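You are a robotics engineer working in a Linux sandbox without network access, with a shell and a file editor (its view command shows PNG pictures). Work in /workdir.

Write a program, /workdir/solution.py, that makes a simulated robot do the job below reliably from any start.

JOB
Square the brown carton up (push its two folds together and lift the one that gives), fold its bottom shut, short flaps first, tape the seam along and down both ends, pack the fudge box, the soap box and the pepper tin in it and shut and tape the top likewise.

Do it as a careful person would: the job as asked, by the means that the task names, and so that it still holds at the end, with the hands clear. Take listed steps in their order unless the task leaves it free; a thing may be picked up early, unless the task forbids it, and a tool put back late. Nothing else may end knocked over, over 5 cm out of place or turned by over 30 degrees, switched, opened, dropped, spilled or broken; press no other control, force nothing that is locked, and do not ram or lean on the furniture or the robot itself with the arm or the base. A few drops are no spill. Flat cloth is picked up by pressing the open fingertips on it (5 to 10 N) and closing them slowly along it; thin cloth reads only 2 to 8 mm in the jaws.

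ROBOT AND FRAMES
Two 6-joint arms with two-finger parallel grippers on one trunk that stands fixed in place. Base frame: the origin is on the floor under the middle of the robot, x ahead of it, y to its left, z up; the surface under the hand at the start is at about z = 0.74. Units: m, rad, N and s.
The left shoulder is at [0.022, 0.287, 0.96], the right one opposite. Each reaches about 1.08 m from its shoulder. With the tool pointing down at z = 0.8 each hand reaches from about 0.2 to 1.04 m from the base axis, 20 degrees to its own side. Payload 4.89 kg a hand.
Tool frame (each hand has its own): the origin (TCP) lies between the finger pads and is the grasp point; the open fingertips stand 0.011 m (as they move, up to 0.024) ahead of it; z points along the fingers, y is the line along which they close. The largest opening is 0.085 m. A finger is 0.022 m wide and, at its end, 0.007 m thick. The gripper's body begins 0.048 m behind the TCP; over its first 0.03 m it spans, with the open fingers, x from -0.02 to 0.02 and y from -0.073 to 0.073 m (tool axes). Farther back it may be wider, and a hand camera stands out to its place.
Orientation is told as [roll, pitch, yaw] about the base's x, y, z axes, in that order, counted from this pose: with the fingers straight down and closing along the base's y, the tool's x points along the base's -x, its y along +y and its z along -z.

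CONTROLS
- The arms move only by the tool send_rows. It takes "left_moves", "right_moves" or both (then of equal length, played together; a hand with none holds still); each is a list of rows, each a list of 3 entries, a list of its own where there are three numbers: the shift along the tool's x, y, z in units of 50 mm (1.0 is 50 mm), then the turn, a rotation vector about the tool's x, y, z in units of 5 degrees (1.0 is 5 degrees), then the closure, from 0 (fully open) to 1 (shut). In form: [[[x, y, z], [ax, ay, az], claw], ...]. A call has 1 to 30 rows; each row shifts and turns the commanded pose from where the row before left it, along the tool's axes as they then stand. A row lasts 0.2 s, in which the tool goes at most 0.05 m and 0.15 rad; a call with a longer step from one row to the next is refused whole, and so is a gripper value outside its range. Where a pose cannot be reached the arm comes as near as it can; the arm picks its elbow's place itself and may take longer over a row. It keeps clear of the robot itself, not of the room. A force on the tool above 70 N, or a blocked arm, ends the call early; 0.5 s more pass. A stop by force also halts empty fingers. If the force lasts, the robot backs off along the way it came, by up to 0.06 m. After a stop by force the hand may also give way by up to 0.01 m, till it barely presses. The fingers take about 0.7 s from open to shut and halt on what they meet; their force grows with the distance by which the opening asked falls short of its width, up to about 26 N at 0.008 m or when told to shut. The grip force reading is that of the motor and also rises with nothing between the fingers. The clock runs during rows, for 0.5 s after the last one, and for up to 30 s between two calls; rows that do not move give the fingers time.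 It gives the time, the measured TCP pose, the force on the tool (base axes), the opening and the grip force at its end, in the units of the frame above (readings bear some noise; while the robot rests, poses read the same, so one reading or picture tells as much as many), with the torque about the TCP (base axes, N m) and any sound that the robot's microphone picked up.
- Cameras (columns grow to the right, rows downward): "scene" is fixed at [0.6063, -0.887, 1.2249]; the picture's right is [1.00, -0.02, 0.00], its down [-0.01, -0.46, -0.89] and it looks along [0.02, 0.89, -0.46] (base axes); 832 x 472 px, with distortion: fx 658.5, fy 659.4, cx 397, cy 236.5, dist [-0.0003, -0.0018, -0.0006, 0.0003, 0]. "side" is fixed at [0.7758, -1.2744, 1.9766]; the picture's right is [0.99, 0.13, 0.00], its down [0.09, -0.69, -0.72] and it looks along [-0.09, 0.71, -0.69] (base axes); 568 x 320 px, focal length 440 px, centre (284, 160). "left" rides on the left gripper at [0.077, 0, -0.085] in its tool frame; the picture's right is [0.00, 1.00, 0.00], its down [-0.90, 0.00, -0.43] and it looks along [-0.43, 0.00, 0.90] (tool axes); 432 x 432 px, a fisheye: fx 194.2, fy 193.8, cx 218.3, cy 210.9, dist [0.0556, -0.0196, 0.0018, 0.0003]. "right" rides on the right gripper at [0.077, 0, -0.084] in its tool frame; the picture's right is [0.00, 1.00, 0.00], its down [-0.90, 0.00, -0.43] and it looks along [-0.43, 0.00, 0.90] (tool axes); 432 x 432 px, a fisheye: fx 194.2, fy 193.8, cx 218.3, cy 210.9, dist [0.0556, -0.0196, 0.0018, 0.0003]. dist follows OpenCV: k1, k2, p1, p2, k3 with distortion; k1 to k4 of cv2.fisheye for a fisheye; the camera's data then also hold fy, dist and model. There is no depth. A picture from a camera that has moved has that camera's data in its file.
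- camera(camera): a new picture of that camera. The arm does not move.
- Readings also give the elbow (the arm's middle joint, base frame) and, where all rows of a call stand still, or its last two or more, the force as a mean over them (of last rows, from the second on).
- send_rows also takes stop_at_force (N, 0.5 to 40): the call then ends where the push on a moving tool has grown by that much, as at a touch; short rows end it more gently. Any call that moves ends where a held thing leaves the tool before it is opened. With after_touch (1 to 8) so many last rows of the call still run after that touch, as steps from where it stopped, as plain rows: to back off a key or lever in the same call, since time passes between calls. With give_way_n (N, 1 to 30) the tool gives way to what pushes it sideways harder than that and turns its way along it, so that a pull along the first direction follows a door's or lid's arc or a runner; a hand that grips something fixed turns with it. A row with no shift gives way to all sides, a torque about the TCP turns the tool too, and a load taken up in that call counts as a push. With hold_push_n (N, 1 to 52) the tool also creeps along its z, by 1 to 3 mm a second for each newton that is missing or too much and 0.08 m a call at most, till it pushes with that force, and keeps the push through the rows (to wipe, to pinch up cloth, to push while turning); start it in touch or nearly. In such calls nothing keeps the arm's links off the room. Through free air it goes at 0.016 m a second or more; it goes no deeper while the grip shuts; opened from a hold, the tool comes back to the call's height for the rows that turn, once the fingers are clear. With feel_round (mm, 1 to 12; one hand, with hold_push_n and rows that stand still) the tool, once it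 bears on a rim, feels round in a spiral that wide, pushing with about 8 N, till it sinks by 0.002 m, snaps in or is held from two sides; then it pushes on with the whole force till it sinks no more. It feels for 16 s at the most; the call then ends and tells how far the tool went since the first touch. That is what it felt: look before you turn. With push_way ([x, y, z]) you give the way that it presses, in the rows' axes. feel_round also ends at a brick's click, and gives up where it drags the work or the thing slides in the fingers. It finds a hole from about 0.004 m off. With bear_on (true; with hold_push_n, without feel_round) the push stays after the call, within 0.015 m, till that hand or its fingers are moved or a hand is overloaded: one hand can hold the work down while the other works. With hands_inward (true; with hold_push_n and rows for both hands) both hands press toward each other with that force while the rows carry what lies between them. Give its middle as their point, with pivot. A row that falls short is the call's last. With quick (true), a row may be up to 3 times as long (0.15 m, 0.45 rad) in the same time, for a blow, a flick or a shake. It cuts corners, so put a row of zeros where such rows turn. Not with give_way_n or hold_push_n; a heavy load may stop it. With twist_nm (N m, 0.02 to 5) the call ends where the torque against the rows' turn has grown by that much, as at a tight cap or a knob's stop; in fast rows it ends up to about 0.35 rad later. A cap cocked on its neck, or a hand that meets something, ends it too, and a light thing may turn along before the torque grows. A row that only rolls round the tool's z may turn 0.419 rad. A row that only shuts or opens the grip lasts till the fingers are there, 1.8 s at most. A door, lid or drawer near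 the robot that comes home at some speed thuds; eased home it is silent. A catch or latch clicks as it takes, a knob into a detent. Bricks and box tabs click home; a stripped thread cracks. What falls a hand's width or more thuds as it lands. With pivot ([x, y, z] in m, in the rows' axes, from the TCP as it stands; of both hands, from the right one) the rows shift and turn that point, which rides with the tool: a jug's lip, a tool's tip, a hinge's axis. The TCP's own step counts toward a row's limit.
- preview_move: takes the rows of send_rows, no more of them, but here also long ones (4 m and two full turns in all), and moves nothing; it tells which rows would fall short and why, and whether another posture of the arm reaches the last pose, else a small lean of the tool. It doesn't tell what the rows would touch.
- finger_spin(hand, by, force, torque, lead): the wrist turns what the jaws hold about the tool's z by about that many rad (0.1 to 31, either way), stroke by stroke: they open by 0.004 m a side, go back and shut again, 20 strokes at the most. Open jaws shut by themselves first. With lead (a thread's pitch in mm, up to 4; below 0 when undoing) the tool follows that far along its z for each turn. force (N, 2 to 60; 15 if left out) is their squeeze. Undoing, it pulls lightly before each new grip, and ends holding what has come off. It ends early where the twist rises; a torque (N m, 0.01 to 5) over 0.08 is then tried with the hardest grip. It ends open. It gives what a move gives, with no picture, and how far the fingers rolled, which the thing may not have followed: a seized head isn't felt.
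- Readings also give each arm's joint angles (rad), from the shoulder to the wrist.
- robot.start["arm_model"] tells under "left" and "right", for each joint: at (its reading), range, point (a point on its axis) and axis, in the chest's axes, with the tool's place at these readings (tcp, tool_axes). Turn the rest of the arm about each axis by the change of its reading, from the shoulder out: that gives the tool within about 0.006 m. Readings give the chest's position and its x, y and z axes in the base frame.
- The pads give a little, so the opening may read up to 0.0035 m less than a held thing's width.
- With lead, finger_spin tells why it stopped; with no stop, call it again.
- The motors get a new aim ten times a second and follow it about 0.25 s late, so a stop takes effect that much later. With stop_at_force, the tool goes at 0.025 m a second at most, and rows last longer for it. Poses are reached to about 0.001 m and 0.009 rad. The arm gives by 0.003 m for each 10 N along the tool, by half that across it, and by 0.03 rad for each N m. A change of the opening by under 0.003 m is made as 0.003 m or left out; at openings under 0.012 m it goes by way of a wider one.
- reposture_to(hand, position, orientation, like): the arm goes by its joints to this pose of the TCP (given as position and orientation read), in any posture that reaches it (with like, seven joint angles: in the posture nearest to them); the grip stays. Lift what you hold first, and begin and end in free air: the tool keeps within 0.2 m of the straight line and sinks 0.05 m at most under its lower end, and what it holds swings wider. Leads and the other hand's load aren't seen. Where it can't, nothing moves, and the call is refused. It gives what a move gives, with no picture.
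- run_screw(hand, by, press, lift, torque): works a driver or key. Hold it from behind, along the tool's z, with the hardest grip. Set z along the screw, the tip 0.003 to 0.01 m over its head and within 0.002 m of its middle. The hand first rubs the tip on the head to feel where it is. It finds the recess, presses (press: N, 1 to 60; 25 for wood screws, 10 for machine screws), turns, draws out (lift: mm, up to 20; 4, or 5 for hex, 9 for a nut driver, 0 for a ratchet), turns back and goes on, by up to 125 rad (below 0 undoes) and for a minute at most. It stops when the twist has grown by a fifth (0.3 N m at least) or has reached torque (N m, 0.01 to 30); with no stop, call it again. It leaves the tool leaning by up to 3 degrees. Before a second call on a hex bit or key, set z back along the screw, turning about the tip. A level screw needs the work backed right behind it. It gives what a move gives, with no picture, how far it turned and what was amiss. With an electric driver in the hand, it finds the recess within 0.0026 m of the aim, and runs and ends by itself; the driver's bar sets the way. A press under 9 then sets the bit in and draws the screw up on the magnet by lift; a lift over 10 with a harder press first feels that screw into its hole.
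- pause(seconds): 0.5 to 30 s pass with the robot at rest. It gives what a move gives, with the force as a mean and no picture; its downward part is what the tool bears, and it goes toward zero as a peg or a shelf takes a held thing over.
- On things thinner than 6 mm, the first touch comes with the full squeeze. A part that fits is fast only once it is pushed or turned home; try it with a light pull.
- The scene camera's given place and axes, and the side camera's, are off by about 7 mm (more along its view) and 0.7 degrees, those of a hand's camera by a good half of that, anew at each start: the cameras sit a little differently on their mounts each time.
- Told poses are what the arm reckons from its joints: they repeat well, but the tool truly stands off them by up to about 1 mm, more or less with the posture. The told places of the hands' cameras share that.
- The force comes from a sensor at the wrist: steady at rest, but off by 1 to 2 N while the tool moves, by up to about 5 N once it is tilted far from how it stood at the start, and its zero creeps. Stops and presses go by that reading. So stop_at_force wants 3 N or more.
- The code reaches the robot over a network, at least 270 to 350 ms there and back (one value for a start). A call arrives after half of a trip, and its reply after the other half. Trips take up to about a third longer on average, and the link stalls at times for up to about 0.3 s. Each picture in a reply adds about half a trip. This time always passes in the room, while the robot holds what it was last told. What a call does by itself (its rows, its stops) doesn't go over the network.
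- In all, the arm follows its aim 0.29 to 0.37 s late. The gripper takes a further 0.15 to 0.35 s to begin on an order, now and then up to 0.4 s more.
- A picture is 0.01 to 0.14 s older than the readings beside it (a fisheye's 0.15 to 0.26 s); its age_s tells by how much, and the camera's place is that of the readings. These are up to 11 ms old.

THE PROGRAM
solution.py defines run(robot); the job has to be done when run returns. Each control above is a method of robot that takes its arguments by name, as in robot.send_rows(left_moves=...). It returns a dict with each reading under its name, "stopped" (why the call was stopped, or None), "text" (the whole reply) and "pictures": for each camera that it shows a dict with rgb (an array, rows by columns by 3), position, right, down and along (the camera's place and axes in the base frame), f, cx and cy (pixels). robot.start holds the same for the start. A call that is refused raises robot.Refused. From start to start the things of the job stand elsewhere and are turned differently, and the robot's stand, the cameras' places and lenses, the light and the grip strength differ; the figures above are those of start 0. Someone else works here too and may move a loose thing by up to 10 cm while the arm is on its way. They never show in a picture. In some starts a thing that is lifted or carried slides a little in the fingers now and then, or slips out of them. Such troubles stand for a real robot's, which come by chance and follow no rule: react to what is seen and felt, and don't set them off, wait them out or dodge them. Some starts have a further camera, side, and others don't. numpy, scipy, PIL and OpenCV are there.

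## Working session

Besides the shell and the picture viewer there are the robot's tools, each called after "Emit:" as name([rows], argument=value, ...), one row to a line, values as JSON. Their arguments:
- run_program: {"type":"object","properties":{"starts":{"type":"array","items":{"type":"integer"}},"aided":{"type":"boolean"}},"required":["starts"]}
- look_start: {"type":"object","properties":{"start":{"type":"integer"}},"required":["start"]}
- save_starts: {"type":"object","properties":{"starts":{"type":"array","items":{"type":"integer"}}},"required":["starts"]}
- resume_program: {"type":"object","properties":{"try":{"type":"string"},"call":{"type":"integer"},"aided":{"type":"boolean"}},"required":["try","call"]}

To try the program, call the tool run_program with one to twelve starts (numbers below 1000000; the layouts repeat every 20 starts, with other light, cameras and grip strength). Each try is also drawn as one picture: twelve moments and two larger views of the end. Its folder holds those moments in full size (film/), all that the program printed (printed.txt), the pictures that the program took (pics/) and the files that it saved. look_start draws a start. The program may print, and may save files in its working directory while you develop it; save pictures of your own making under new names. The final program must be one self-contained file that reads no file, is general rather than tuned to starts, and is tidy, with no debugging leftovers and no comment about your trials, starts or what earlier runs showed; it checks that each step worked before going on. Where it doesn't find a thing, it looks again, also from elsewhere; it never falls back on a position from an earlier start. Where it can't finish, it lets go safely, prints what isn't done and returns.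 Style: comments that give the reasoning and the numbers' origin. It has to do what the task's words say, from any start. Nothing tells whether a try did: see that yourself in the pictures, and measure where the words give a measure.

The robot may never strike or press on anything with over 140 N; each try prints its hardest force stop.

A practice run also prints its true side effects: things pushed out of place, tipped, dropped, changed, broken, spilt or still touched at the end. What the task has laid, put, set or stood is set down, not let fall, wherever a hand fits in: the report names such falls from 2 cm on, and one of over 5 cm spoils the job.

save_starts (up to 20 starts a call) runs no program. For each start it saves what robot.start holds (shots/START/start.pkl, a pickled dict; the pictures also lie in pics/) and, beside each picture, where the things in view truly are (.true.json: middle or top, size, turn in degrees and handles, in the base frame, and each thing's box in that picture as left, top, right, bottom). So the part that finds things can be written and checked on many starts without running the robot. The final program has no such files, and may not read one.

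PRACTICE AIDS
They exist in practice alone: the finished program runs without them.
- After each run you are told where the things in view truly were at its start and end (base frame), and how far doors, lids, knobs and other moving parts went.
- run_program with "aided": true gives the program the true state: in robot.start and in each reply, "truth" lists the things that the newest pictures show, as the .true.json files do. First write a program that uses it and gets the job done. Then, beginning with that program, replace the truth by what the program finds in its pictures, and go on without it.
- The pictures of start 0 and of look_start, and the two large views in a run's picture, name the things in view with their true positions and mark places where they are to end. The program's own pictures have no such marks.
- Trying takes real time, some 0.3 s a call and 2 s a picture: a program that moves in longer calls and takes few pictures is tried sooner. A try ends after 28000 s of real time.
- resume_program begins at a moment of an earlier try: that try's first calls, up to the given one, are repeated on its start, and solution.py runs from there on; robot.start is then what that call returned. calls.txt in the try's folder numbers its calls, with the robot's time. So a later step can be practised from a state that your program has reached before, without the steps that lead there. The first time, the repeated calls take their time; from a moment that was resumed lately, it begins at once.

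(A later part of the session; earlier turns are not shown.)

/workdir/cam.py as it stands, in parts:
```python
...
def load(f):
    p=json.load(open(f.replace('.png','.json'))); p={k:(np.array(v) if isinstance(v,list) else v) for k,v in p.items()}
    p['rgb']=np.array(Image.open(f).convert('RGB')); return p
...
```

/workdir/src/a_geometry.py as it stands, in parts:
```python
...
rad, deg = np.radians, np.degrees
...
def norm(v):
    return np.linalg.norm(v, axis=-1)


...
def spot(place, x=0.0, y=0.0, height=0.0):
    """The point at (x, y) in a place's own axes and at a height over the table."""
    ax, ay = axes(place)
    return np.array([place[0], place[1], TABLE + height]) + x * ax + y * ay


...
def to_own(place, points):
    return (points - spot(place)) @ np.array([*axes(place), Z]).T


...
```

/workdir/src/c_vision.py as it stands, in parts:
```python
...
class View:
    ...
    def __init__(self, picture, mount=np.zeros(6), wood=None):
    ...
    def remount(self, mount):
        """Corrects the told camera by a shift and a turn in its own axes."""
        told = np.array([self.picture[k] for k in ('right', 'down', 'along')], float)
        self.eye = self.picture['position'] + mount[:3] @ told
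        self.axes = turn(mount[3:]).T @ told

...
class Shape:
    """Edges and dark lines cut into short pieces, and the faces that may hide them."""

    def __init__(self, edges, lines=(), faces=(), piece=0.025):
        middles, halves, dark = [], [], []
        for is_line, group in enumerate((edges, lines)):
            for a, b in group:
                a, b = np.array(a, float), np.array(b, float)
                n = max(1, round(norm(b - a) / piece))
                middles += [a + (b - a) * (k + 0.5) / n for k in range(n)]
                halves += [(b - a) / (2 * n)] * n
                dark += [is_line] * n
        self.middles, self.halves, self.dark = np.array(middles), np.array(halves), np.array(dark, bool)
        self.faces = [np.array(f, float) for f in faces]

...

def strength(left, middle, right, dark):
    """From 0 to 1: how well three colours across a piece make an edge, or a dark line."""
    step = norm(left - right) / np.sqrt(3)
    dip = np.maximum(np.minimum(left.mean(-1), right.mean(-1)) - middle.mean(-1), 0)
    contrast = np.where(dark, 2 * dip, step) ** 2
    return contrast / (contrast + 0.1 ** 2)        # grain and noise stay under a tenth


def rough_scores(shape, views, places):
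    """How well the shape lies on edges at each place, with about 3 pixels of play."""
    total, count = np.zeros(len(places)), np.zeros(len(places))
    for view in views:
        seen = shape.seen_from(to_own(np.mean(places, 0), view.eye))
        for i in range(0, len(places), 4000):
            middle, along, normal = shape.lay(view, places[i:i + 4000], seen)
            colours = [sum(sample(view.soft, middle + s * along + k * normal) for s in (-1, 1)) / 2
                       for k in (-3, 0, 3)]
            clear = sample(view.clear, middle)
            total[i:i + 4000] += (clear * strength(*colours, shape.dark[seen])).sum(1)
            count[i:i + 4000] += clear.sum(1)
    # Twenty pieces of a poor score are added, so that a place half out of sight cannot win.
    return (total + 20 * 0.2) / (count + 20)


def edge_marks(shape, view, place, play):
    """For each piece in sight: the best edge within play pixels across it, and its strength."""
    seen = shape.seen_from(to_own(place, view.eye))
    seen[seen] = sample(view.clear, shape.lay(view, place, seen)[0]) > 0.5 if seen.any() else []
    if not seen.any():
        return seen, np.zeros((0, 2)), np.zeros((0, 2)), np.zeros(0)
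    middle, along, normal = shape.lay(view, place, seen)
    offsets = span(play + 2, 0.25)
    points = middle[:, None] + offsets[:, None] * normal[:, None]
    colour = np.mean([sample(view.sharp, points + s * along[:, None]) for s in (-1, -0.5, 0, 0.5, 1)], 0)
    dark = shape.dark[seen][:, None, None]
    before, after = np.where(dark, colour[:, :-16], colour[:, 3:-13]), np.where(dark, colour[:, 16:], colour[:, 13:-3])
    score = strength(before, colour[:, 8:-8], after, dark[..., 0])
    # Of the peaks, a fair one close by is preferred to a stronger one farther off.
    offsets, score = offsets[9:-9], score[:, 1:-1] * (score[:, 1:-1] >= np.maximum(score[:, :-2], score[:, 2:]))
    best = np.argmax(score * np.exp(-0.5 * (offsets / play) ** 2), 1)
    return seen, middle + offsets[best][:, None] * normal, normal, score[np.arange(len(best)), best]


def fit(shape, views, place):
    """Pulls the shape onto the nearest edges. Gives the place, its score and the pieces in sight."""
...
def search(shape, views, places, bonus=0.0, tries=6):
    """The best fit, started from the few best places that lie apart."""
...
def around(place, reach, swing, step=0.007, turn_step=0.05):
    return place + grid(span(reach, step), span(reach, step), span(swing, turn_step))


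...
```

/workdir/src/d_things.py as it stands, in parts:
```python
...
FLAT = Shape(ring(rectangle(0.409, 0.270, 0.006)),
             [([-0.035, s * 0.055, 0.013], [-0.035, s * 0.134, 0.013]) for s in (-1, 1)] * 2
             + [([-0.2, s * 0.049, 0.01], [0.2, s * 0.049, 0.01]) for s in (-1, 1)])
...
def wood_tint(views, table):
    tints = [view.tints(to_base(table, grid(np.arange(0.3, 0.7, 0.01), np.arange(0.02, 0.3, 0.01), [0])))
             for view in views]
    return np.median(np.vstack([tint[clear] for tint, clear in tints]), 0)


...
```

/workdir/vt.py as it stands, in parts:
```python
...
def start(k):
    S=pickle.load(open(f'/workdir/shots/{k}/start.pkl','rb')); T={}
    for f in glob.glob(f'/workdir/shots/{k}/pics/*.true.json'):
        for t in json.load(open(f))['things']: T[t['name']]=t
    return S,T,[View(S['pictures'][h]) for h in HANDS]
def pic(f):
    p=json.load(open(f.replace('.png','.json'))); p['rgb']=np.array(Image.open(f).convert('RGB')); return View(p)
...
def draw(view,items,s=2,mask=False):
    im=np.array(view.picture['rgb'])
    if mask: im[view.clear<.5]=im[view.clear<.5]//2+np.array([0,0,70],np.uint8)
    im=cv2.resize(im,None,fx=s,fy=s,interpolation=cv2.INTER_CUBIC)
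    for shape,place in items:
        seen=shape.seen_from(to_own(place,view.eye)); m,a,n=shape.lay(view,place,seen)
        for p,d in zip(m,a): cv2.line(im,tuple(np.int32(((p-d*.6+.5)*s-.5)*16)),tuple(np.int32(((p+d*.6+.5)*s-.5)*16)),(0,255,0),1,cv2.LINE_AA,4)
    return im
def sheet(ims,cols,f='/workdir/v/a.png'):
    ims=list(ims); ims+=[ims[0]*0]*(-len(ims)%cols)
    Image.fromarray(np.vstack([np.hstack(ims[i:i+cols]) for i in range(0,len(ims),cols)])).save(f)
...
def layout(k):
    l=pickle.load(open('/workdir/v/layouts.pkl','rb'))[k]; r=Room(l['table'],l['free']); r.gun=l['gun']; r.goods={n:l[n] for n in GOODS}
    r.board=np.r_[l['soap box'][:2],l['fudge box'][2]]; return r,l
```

```bash
cd /workdir && cut -c1-170 runs/022_start13/log.txt | head -20; cut -c1-170 runs/022_start0/log.txt | head -20; ls runs/022_start13/pics | grep png | tr '\n' ' '
```

```text
   0 >> survey call 0
  18 mount [ 2.8  3.2  1.5 -3.6  3.3  3.1] (79, 96)
  18 mount [ 5.1  1.7  2.2 -5.6 -1.8 -0.2] (185, 224)
  18   survey flat [-1.  -1.2 -0.1]
  18   survey gun [-1.6  2.  -0.1]
  18   survey pepper tin [ 0.4 -2.  45. ]
  18   survey soap box [-0.3 -0.4 -0.5]
  18   survey fudge box [ 1.  -0.1  0. ]
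  18   board [0.443 0.154 2.393] [0.463, 0.18, 0.744] depth 0.4500000000000002
  18 >> square_up call 12
  28 16 home_in:1106<slide_flat:1167<square_up:1186<f:1507 flat score 0.32/142 True moved [  1.9 -41.2   0.4] err [  0.8 -42.5   0.3]  0.7s
  33 20 home_in:1106<slide_flat:1167<square_up:1186<f:1507 flat score 0.33/140 True moved [-2.3 40.6 -0.6] err [-1.7 -1.9 -0.3]  0.6s
  37 24 home_in:1106<slide_flat:1167<square_up:1186<f:1507 flat score 0.31/152 True moved [ 0.7 -0.3 -0.3] err [-0.9 -2.3 -0.7]  0.8s
  42 28 home_in:1106<square_up:1187<f:1507 flat score 0.33/71 True moved [  0.6 -35.2  -0.7] err [ -0.8 -37.5  -1.4]  0.3s
  45 32 home_in:1106<square_up:1187<f:1507 flat score 0.44/76 True moved [-1.9 35.7  1. ] err [-1.7 -1.7 -0.4]  0.3s
  49 36 home_in:1106<square_up:1187<f:1507 flat score 0.36/70 True moved [  0.6 -31.2   0.6] err [ -1.3 -32.9   0.2]  0.3s
  53 40 home_in:1106<square_up:1187<f:1507 flat score 0.47/73 True moved [-0.2 30.9 -0.5] err [-1.6 -2.  -0.3]  0.3s
  53 FAILED Trouble('the flat carton is not found') Traceback (most recent call last):
  File "solution.py", line 1521, in run
    else: job.work()
   0 >> survey call 0
  20 mount [ 0.8  3.3  8.  -8.   0.7  3.4] (186, 208)
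  20 mount [ 1.3  2.   3.8 -2.3  0.2  3.2] (199, 254)
  20   survey flat [ 0.6  0.1 -0.2]
  20   survey gun [-2.3  0.7  0.7]
  20   survey pepper tin [ 0.3 -0.1 36.1]
  20   survey soap box [ -1.2   9.5 -14.3]
  20   survey fudge box [-0.8  1.2  0.4]
  20   board [0.423 0.082 2.561] [0.415, 0.07, 0.744] depth 0.4550000000000002
  20 >> square_up call 12
  30 16 home_in:1106<slide_flat:1167<square_up:1186<f:1507 flat score 0.30/150 True moved [-0.1 -1.6 -0.4] err [ 0.5 -1.4 -0.6]  0.8s
  57 31 home_in:1106<slide_flat:1167<square_up:1186<f:1507 flat score 0.30/144 True moved [3.1 6.4 2.2] err [-21.9 -34.9  -9.9]  0.7s
  62 35 home_in:1106<square_up:1187<f:1507 flat score 0.28/87 True moved [ -1.3 149.5  -0.3] err [  1.1 147.2  -1.2]  0.4s
  68 39 home_in:1106<square_up:1187<f:1507 flat score 0.47/86 True moved [   0.5 -147.3    0.1] err [-1.5 -0.1 -1.1]  0.3s
  73 43 home_in:1106<square_up:1187<f:1507 flat score 0.34/81 True moved [  0.9 -30.1   0.7] err [ -1.2 -30.2  -0.4]  0.3s
  78 47 home_in:1106<square_up:1187<f:1507 flat score 0.38/81 True moved [ 4.1 29.  -0.7] err [ 3.1 -1.2 -1.1]  0.3s
  78 FAILED Trouble('the flat carton is not found') Traceback (most recent call last):
  File "solution.py", line 1521, in run
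    else: job.work()
          ~~~~~~~~^^
000_left.png 000_right.png 000_scene.png 000_side.png 004_left.png 005_right.png 009_left.png 010_right.png 014_left.png 015_right.png 019_left.png 020_right.png 024_left.png 025_right.png 028_left.png 029_right.png 033_left.png 034_right.png 038_left.png 039_right.png 043_left.png 044_right.png 047_left.png 048_right.png 
```

```bash
cd /workdir && cat >> vt.py <<'EOF'
def seen(run):
    """records of a dev run: dict(n,name,where,near,found,true,upper,lower,lying,views)"""
    run=glob.glob('/workdir/runs/'+run+'*')[0]; R=pickle.load(open(run+'/seen.pkl','rb'))
    calls=[l.split() for l in open(run+'/calls.txt')]; cams=[int(c[0]) for c in calls if c[3]=='camera']
    pics=[f for f in sorted(glob.glob(run+'/pics/*.png')) if not f.split('/')[-1].startswith('000_')]
    cams=cams[len(cams)-len(pics):]; out=[]
    for n,name,where,near,found,true,upper,lower,lying,mounts,wood in R:
        fs=[]; k=n
        while k in cams: fs.insert(0,pics[cams.index(k)]); k-=1
        out.append(dict(n=n,name=name,where=where,near=near,found=found,true=true,upper=upper,lower=lower,lying=lying,files=fs,mounts=mounts,wood=wood))
    return out
def views(rec):
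    V=[]
    for f in rec['files']:
        v=pic(f); v.remount(rec['mounts']['left' if 'left' in f.split('/')[-1] else 'right']); v.wood=rec['wood']; V.append(v)
    return V
EOF
cat > t8.py <<'EOF'
from vt import *
R=seen('022_start13'); ims=[]
for r in (R[0],R[3]):
    V=views(r); print(fit(FLAT,V,r['true'])[1:],fit(FLAT,V,r['found'])[1:])
    ims+=[draw(v,[(FLAT,r['true'])],1.5) for v in V]
sheet(ims,2)
EOF
python3 t8.py
```

```text
(np.float64(0.3019475468903289), 151) (np.float64(0.31835346742307946), 142)
(np.float64(0.4602719911559639), 73) (np.float64(0.33143641630171977), 71)
```

View /workdir/v/a.png

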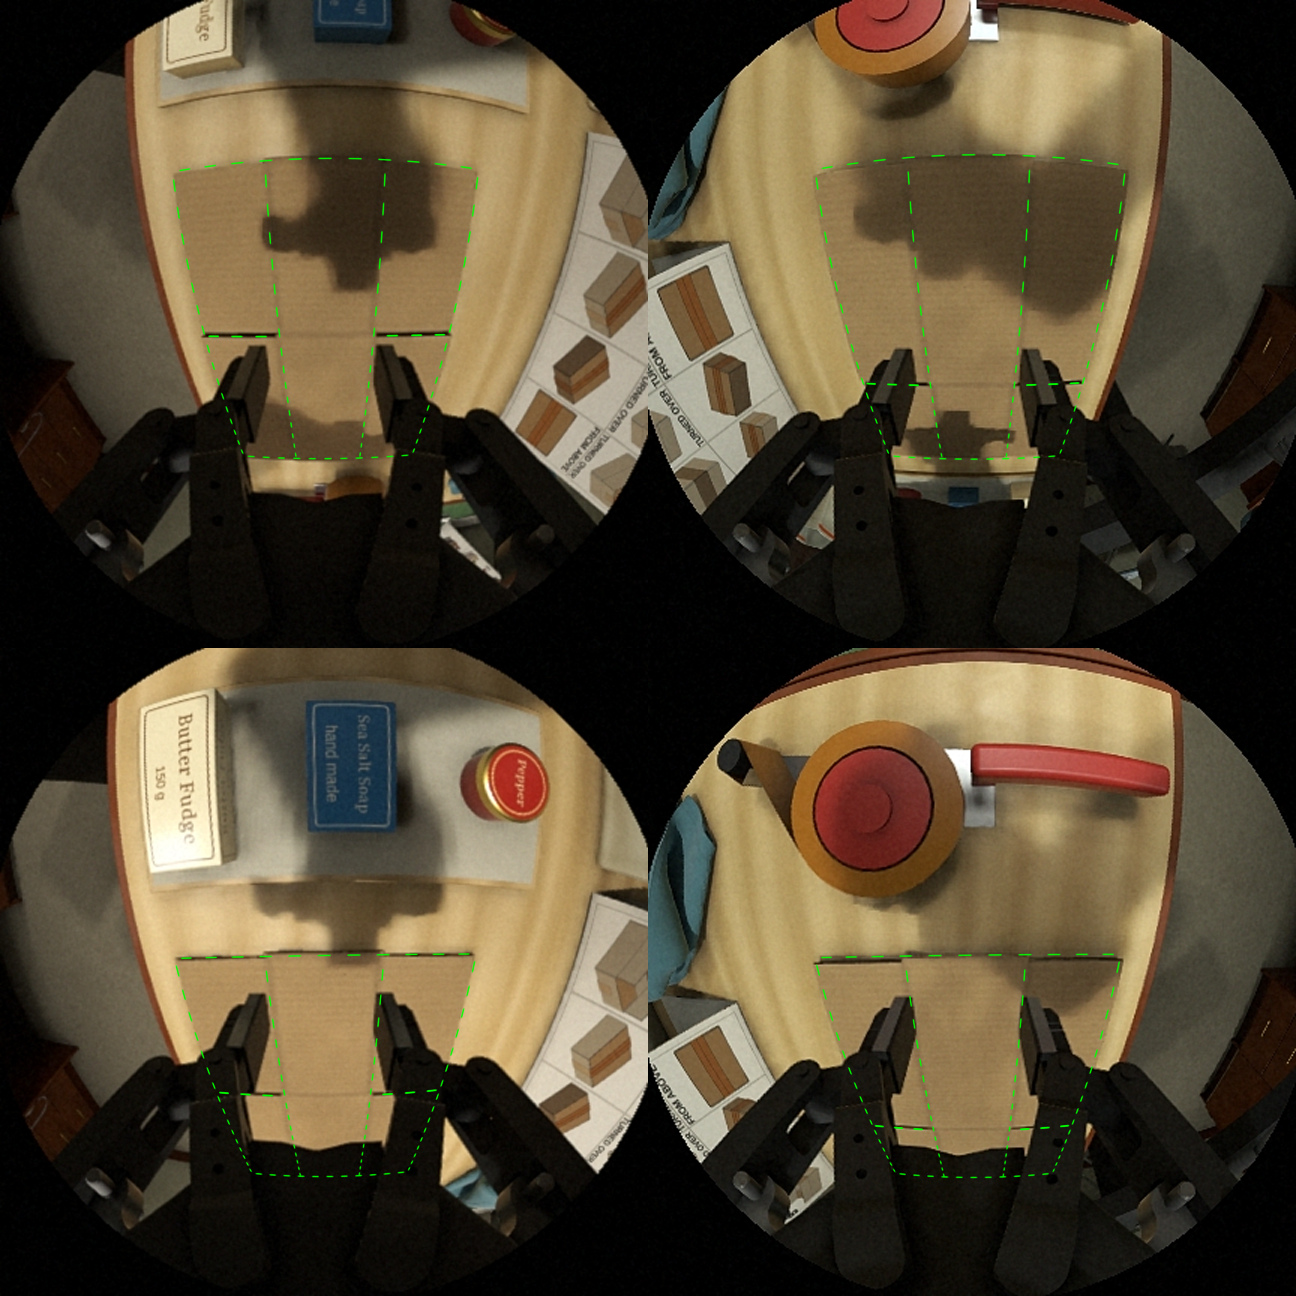

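```bash
cd /workdir && cat > t8.py <<'EOF'
from vt import *
V=views(seen('022_start13')[0])+views(seen('022_start0')[0])
for k in (1,2,3,5,6,7,8,9): V.append(start(k)[2][1])
ims=[]
for v in V:
    s=cv2.GaussianBlur(v.soft,(0,0),1); m=s[...,0]+s[...,2]-2*s[...,1]
    med=np.median(m[150:260,120:320]); im=cv2.applyColorMap(np.clip(128+(m-med)*700,0,255).astype(np.uint8),cv2.COLORMAP_TURBO)[...,::-1]*(v.clear[...,None]>.5)
    ims.append(cv2.resize(im[:340].astype(np.uint8),None,fx=.7,fy=.7))
sheet(ims,4)
EOF
python3 t8.py
```

```text
(no output)
```

View /workdir/v/a.png

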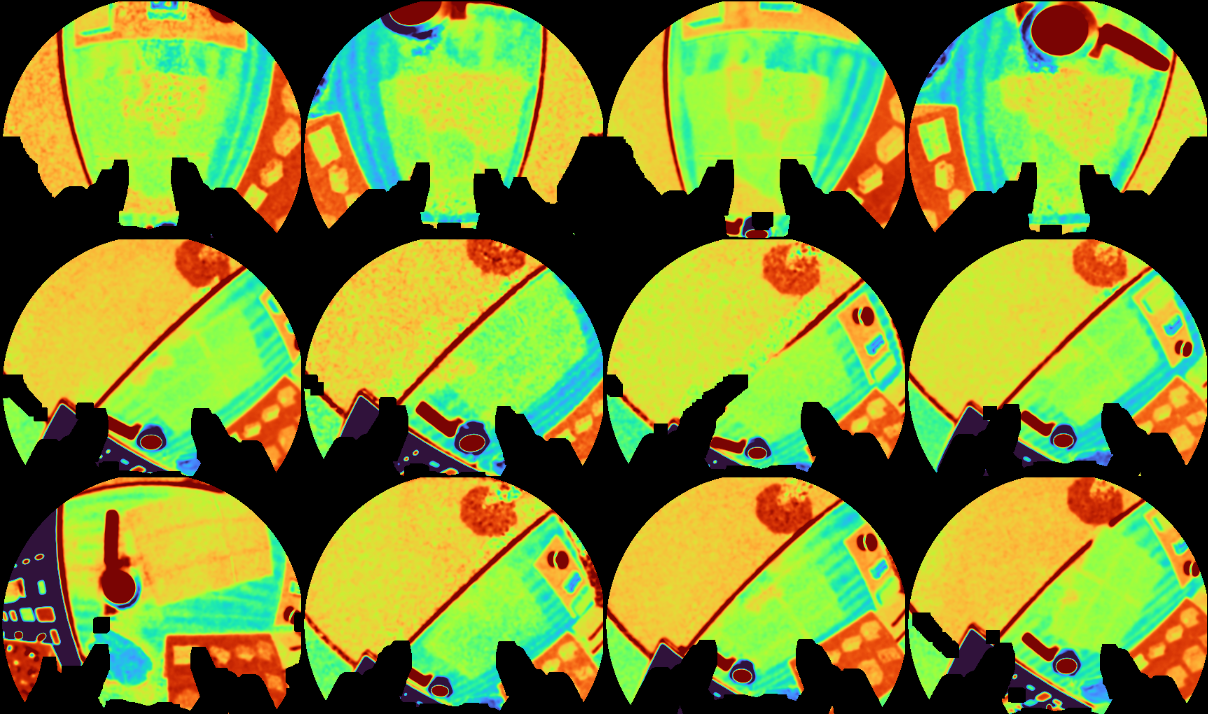

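```bash
cd /workdir && python3 - <<'EOF'
s=open('src/c_vision.py').read()
s=s.replace("def __init__(self, edges, lines=(), faces=(), piece=0.025):\n","def __init__(self, edges, lines=(), faces=(), piece=0.025, faint=0.1):\n        self.faint = faint\n")
s=s.replace("def strength(left, middle, right, dark):","def strength(left, middle, right, dark, faint):")
s=s.replace("return contrast / (contrast + 0.1 ** 2)        # grain and noise stay under a tenth","return contrast / (contrast + faint ** 2)")
s=s.replace("strength(*colours, shape.dark[seen])","strength(*colours, shape.dark[seen], shape.faint)")
s=s.replace("after, dark[..., 0])","after, dark[..., 0], shape.faint)")
open('src/c_vision.py','w').write(s)
EOF
cat > t8.py <<'EOF'
from vt import *
R=seen('022_start13')+seen('022_start0'); D=[]
for i,r in enumerate(R):
    t=r['true']
    if i==8: t=R[9]['true']
    D.append((views(r),t))
for k in (1,2,3,5,6,7,8,9,12,15,19):
    S,T,V=start(k); l=layout(k)[1]
    for v in V: v.wood=wood_tint(V,l['table'])
    D.append((V,l['flat']))
for faint in (.1,.05,.03):
    FLAT.faint=faint; o=[]
    for V,t in D:
        p,s,n=fit(FLAT,V,t)
        P=around(t,.11,.35); P=P[norm((P-t)*[1,1,.15])>.022]
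        q,s2,_=search(FLAT,V,P,tries=8)
        if norm((q-p)*[1,1,.15])<.01: s2=0
        o.append('%2.0f/%2.0f'%(100*s,100*s2))
    print(faint,*o)
EOF
python3 t8.py
```

```text
0.1 30/32 33/25 31/32 46/41 45/39 46/30 47/39 31/23 30/25 40/33 47/35 42/31 41/30 39/22 42/33 28/27 38/27 40/24 42/28 36/27 47/ 0 35/21 27/24 39/ 0
0.05 37/38 41/30 38/39 54/46 53/40 54/44 56/42 40/32 37/29 49/39 55/37 50/37 49/34 51/ 0 54/ 0 38/37 50/36 49/32 55/ 0 45/36 59/ 0 43/27 34/29 51/ 0
0.03 42/43 45/35 42/43 57/45 57/46 58/47 61/47 43/38 40/33 52/42 59/40 52/39 54/40 56/36 61/41 44/43 56/42 52/35 61/45 49/45 65/44 47/33 38/37 57/ 0
```

```bash
cd /workdir && cat > t9.py <<'EOF'
from vt import *
R=seen('022_start13')+seen('022_start0'); D=[]
for i,r in enumerate(R):
    t=r['true']
    if i==8: t=R[9]['true']
    D.append((views(r),t))
for k in (1,2,3,5,6,7,8,9,12,15,19):
    S,T,V=start(k); l=layout(k)[1]
    for v in V: v.wood=wood_tint(V,l['table'])
    D.append((V,l['flat']))
def mk(W=.135,L=.2045,cre=.049,faint=.05,fold=1,crease=1,slot=2):
    def al(y): return [([-L,y,.0075],[-.035,y,.0135]),([-.035,y,.0135],[L,y,.0135])]
    E=al(W)+al(-W)+[([-L,-W,.0075],[-L,W,.0075]),([L,-W,.0135],[L,W,.0135])]*fold
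    return Shape(E,[([-.035,s*.055,.013],[-.035,s*.134,.013]) for s in(-1,1)]*slot+(al(cre)+al(-cre))*crease,faint=faint)
if __name__=='__main__':
  for kw in (dict(),dict(crease=0),dict(W=.1365,crease=0),dict(crease=0,slot=4)):
    F=mk(**kw); o=[]; e=[]
    for V,t in D:
        p,s,n=fit(F,V,t); e.append(np.r_[to_own(t,spot(p))[:2]*1e3,deg(p[2]-t[2])])
        P=around(t,.11,.35); P=P[norm((P-t)*[1,1,.15])>.022]
        q,s2,_=search(F,V,P,tries=8)
        if norm((q-p)*[1,1,.15])<.01: s2=0
        o.append('%2.0f/%2.0f'%(100*s,100*s2))
    print(kw,*o,np.mean(e[:13],0),np.std(e[:13],0))
EOF
python3 t9.py
```

```text
{} 42/33 51/36 44/34 52/38 55/36 55/37 54/37 49/38 53/39 55/38 64/39 55/35 56/36 60/ 0 59/38 43/39 53/41 53/38 63/ 0 45/37 57/ 0 51/32 38/26 52/ 0 [ 0.02  -0.409 -0.149] [1.409 1.04  0.316]
{'crease': 0} 54/49 63/46 58/51 62/57 67/55 65/56 64/56 62/44 72/48 68/52 68/49 73/61 72/60 67/44 69/50 49/42 58/44 64/42 71/58 57/49 62/52 67/41 51/35 59/ 0 [ 0.048 -0.467 -0.091] [1.373 0.914 0.278]
{'W': 0.1365, 'crease': 0} 45/50 54/47 46/49 64/57 63/55 59/56 62/55 55/42 61/47 61/52 67/48 61/58 68/60 71/45 69/48 51/44 58/44 58/37 72/ 0 54/49 65/ 0 69/43 50/34 54/ 0 [-0.154 -1.464  0.148] [1.212 1.596 0.534]
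{'crease': 0, 'slot': 4} 59/50 67/49 63/52 63/56 68/60 64/55 64/58 66/41 74/50 73/56 69/47 71/60 76/63 71/49 73/51 50/42 63/41 64/35 74/60 61/54 67/58 70/46 57/40 61/38 [ 0.154 -0.438 -0.102] [1.285 0.899 0.263]
```

```bash
cd /workdir && wc -l src/*.py && cat build.sh
```

```text
   99 src/a_geometry.py
  174 src/b_motion.py
  250 src/c_vision.py
  141 src/d_things.py
  380 src/e_poses.py
  404 src/f_job.py
   77 src/z_debug.py
 1525 total
#!/bin/bash
# build.sh [state.pkl 'code']  -> dev solution
cd /workdir; cat src/[a-f]_*.py src/z_debug.py > solution.py
if [ -n "$1" ]; then printf 'RESUME = ("/workdir/%s", """%s""")\n' "$1" "$2" >> solution.py; else echo 'RESUME = None' >> solution.py; fi
python3 -c "import ast;ast.parse(open('solution.py').read())"
```

```bash
cd /workdir && cat src/a_geometry.py src/b_motion.py
```

```text
import itertools

import cv2
import numpy as np
from scipy.optimize import least_squares
from scipy.spatial.transform import Rotation

# ------------------------------------------------------------------ geometry
# Metres, radians and newtons, except where a name or comment says degrees.
# A place on the table is (x, y, yaw). A tool pose is (position, rotation matrix).

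EX, EY, Z = np.eye(3)
HANDS = ('left', 'right')
SIDE = {'left': -1, 'right': 1}     # the end of the carton's x axis at which a hand works
TABLE = 0.74
rad, deg = np.radians, np.degrees


class Trouble(Exception):
    """A step has not worked."""


class Lost(Trouble):
    """Something has left a hand."""


def require(condition, complaint):
    if not condition:
        raise Trouble(complaint)


def norm(v):
    return np.linalg.norm(v, axis=-1)


def unit(v):
    v = np.asarray(v, float)
    return v / norm(v)[..., None]


def wrap(angle, period=2 * np.pi):
    return (angle + period / 2) % period - period / 2


def turn(vector):
    return Rotation.from_rotvec(vector).as_matrix()


def rotvec(matrix):
    return Rotation.from_matrix(matrix).as_rotvec()


def tool(z, x):
    """The rotation whose z axis is z and whose x axis is as near to x as can be."""
    z = unit(z)
    x = unit(x - z * (z @ x))
    return np.c_[x, np.cross(z, x), z]


def lean(towards, degrees):
    """The upward direction, leant towards a level direction."""
    return np.cos(rad(degrees)) * Z + np.sin(rad(degrees)) * towards


def axes(place):
    c, s = np.cos(place[2]), np.sin(place[2])
    return np.array([c, s, 0.0]), np.array([-s, c, 0.0])


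def spot(place, x=0.0, y=0.0, height=0.0):
    """The point at (x, y) in a place's own axes and at a height over the table."""
    ax, ay = axes(place)
    return np.array([place[0], place[1], TABLE + height]) + x * ax + y * ay


def moved(place, x=0.0, y=0.0, yaw=0.0):
    return np.r_[spot(place, x, y)[:2], place[2] + yaw]


def to_base(places, points):
    """Points in a place's axes (z from the table up), in the base frame; broadcasts."""
    places = np.asarray(places)
    c, s = np.cos(places[..., 2]), np.sin(places[..., 2])
    x, y, z = np.moveaxis(points, -1, 0)
    x, y = places[..., 0] + c * x - s * y, places[..., 1] + s * x + c * y
    return np.stack(np.broadcast_arrays(x, y, z + TABLE), -1)


def to_own(place, points):
    return (points - spot(place)) @ np.array([*axes(place), Z]).T


def grid(*ranges):
    return np.array(list(itertools.product(*ranges)), float)


def span(reach, step):
    n = int(round(reach / step))
    return np.arange(-n, n + 1) * step


# ---------------------------------------------------------------- kinematics
# The lengths and joint ranges are those of robot.start['arm_model'], in closed form.

UPPER_ARM, FOREARM, WRIST_ASIDE, WRIST_AHEAD, HAND = 0.425, 0.392, 0.134, 0.1, 0.2421
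SHOULDER = {'left': np.array([0.06, 0.42, 0.96]), 'right': np.array([0.06, -0.42, 0.96])}
JOINT_MIN = np.array([-2.967, -1.658, 0.035, -1.152, -2.967, -3.054])
JOINT_MAX = np.array([2.967, 1.955, 2.862, 4.765, 2.967, 3.054])
CAMERA = np.array([0.077, 0, -0.085])       # in the tool frame


def links(hand, q):
    """The tool's pose, the four joints from the elbow out, and the axes of the arm's plane."""
    s = SIDE[hand]
    out, aside = axes((0, 0, s * q[0]))
    aside = s * aside

    def tilted(angle):
        return np.sin(angle) * out + np.cos(angle) * Z

    elbow = SHOULDER[hand] + UPPER_ARM * tilted(q[1])
    wrist1 = elbow + FOREARM * tilted(q[1] + q[2])
    pitch = q[1] + q[2] - q[3]
    ahead = tilted(pitch + np.pi / 2)
    wrist2 = wrist1 + WRIST_ASIDE * aside
    wrist3 = wrist2 + WRIST_AHEAD * ahead
    z = np.sin(q[4]) * tilted(pitch + np.pi) + np.cos(q[4]) * aside
    x = -ahead * np.cos(q[5]) - s * np.cross(z, ahead) * np.sin(q[5])
    return (wrist3 + HAND * z, np.c_[x, np.cross(z, x), z]), (elbow, wrist1, wrist2, wrist3), aside


def joints(hand, pose):
    """The joint angles for a pose in the arm's usual posture, or None if it is out of reach."""
    s, (x, _, z) = SIDE[hand], pose[1].T
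    v = pose[0] - HAND * z - SHOULDER[hand]
    if norm(v[:2]) < WRIST_ASIDE + 0.05:
        return None
    heading = np.arctan2(v[1], v[0]) - s * np.arcsin(WRIST_ASIDE / norm(v[:2]))
    out, aside = axes((0, 0, heading))
    pitch = np.arctan2(-z @ out, -z[2])
    ahead = np.cos(pitch) * out - np.sin(pitch) * Z
    v = v - WRIST_AHEAD * ahead
    cosine = ((v @ out) ** 2 + v[2] ** 2 - UPPER_ARM ** 2 - FOREARM ** 2) / (2 * UPPER_ARM * FOREARM)
    if abs(cosine) > 1:
        return None
    q2 = np.arccos(cosine)
    q1 = np.arctan2(v @ out, v[2]) - np.arctan2(FOREARM * np.sin(q2), UPPER_ARM + FOREARM * cosine)
    q = np.array([s * heading, q1, q2, q1 + q2 - pitch, np.arccos(s * z @ aside),
                  np.arctan2(-s * np.cross(z, ahead) @ x, -ahead @ x)])
    return q if np.all((q > JOINT_MIN) & (q < JOINT_MAX)) else None


def balls(hand, q):
    """The arm, the gripper's body and its camera as rows of x, y, z and radius."""
    (p, r), (elbow, wrist1, wrist2, wrist3), aside = links(hand, q)
    rods = [(SHOULDER[hand] + 0.138 * aside, elbow + 0.138 * aside, 0.06, 6), (elbow + 0.07 * aside, elbow, 0.06, 2),
            (elbow, wrist1, 0.045, 9), (wrist1 - 0.02 * aside, wrist2, 0.047, 4), (wrist2, wrist3, 0.047, 3),
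            (wrist3 - 0.02 * r[:, 2], p - 0.11 * r[:, 2], 0.045, 5), (p + r @ CAMERA, p + r @ CAMERA, 0.025, 1),
            (p + r @ [0, -0.045, -0.06], p + r @ [0, 0.045, -0.06], 0.025, 3)]
    return np.vstack([np.c_[np.linspace(a, b, n), np.full(n, radius)] for a, b, radius, n in rods])


def fingers(pose):
    """The fingers as balls; shut, unless the pose tells their closure."""
    half = 0.0425 * (1 - (pose[2] if len(pose) > 2 else 1))
    points = np.array([[0, s * (half + out), z] for s in (-1, 1) for out, z in ((0.002, 0.009), (0.008, -0.02))])
    return np.c_[pose[0] + points @ pose[1].T, np.full(4, 0.011)]


def gap(a, b):
    return (norm(a[:, None, :3] - b[None, :, :3]) - a[:, None, 3] - b[None, :, 3]).min()


def gap_to_blocks(body, place, blocks):
    """From some balls to blocks, given by two corners in a place's axes."""
    p = to_own(place, body[:, :3])[:, None]
    low, high = np.array(blocks, float).transpose(1, 0, 2)
    return (norm(np.maximum(np.maximum(low - p, p - high), 0)) - body[:, 3:]).min()


def between(a, b, share):
    return a[0] + (b[0] - a[0]) * share, a[1] @ turn(rotvec(a[1].T @ b[1]) * share)


def shifted(pose, by):
    return (pose[0] + by,) + tuple(pose[1:])


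def apart(a, b, step, swing):
    """How many rows it takes from one pose to another."""
    return max(norm(b[0] - a[0]) / step, norm(rotvec(a[1].T @ b[1])) / swing)


# -------------------------------------------------------------------- motion
# A waypoint is (position, rotation) or (position, rotation, closure).

class Arms:
    def __init__(self, robot):
        self.robot, self.reply = robot, robot.start
        self.aim = {hand: self.pose(hand) for hand in HANDS}
        self.closure = {hand: 0.0 for hand in HANDS}
        self.heard = ''

    def pose(self, hand):
        angles = self.reply[hand + '_orientation']
        return (np.array(self.reply[hand + '_position'], float),
                Rotation.from_euler('xyz', angles).as_matrix() @ np.diag([-1.0, 1, -1]))

    def force(self, hand):
        return np.array(self.reply[hand + '_ft_force'], float)

    def opening(self, hand):
        return self.reply[hand + '_opening']

    def rest(self, seconds=0.5):
        self.reply = self.robot.pause(seconds=seconds)

    def play(self, paths, touch=None):
        """Sends waypoints, one row each. With touch (N), tells whether something was touched."""
        count = max(map(len, paths.values()))
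        for first in range(0, count, 30):
            call = {'stop_at_force': touch} if touch else {}
            for hand, path in paths.items():
                rows = call[hand + '_moves'] = []
                for k in range(first, min(first + 30, count)):
                    point, (p, r) = path[min(k, len(path) - 1)], self.aim[hand]
                    if len(point) > 2:
                        self.closure[hand] = float(point[2])
                    rows.append([(r.T @ (point[0] - p) / 0.05).tolist(),
                                 (deg(rotvec(r.T @ point[1])) / 5).tolist(), self.closure[hand]])
                    self.aim[hand] = tuple(point[:2])
            self.reply = self.robot.send_rows(**call)
            text, stopped = self.reply['text'], self.reply['stopped']
            self.heard += ' '.join(line for line in text.split('\n') if 'heard' in line)
            if stopped or 'out of reach' in text:
                for hand in HANDS if 'limit' in str(stopped) else paths:
                    self.aim[hand] = self.pose(hand)
                if 'left the tool' in str(stopped):
                    raise Lost('what the hand held has left it')
                require(touch and stopped and 'limit' not in stopped, f'a move ended early ({stopped or "out of reach"})')
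                return True
        return False

    def go(self, step=0.04, swing=0.13, touch=None, **routes):
        """Straight lines through waypoints, both hands in time with each other."""
        routes = {hand: route if isinstance(route, list) else [route] for hand, route in routes.items()}
        here, paths = dict(self.aim), {hand: [] for hand in routes}
        for k in range(max(map(len, routes.values()))):
            there = {hand: route[min(k, len(route) - 1)] for hand, route in routes.items()}
            n = int(max(apart(here[hand], there[hand], step, swing) for hand in routes)) + 1
            for hand in routes:
                paths[hand] += [between(here[hand], there[hand], (i + 1) / n) + tuple(there[hand][2:])
                                for i in range(n)]
            here = there
        return self.play(paths, touch)

    def shift(self, hand, by, **options):
        return self.go(**{hand: shifted(self.aim[hand], by)}, **options)

    def grip(self, hand, closure):
        self.play({hand: [self.aim[hand] + (closure,)]})

    def travel(self, step=0.04, swing=0.13, **goals):
        """Goes joint by joint, so that the last joint turns the way round that its range allows."""
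        ends = {hand: (joints(hand, self.aim[hand]), joints(hand, goal)) for hand, goal in goals.items()}
        require(all(q is not None for pair in ends.values() for q in pair), 'a place is out of reach')
        n, over = 2, 2.0
        while over > 1:
            paths = {hand: [links(hand, q)[0] + tuple(goals[hand][2:]) for q in np.linspace(*pair, n + 1)]
                     for hand, pair in ends.items()}
            over = max(apart(a, b, step, swing) for path in paths.values() for a, b in zip(path, path[1:]))
            n = max(n + 1, int(n * over))
        self.play({hand: path[1:] for hand, path in paths.items()})
```

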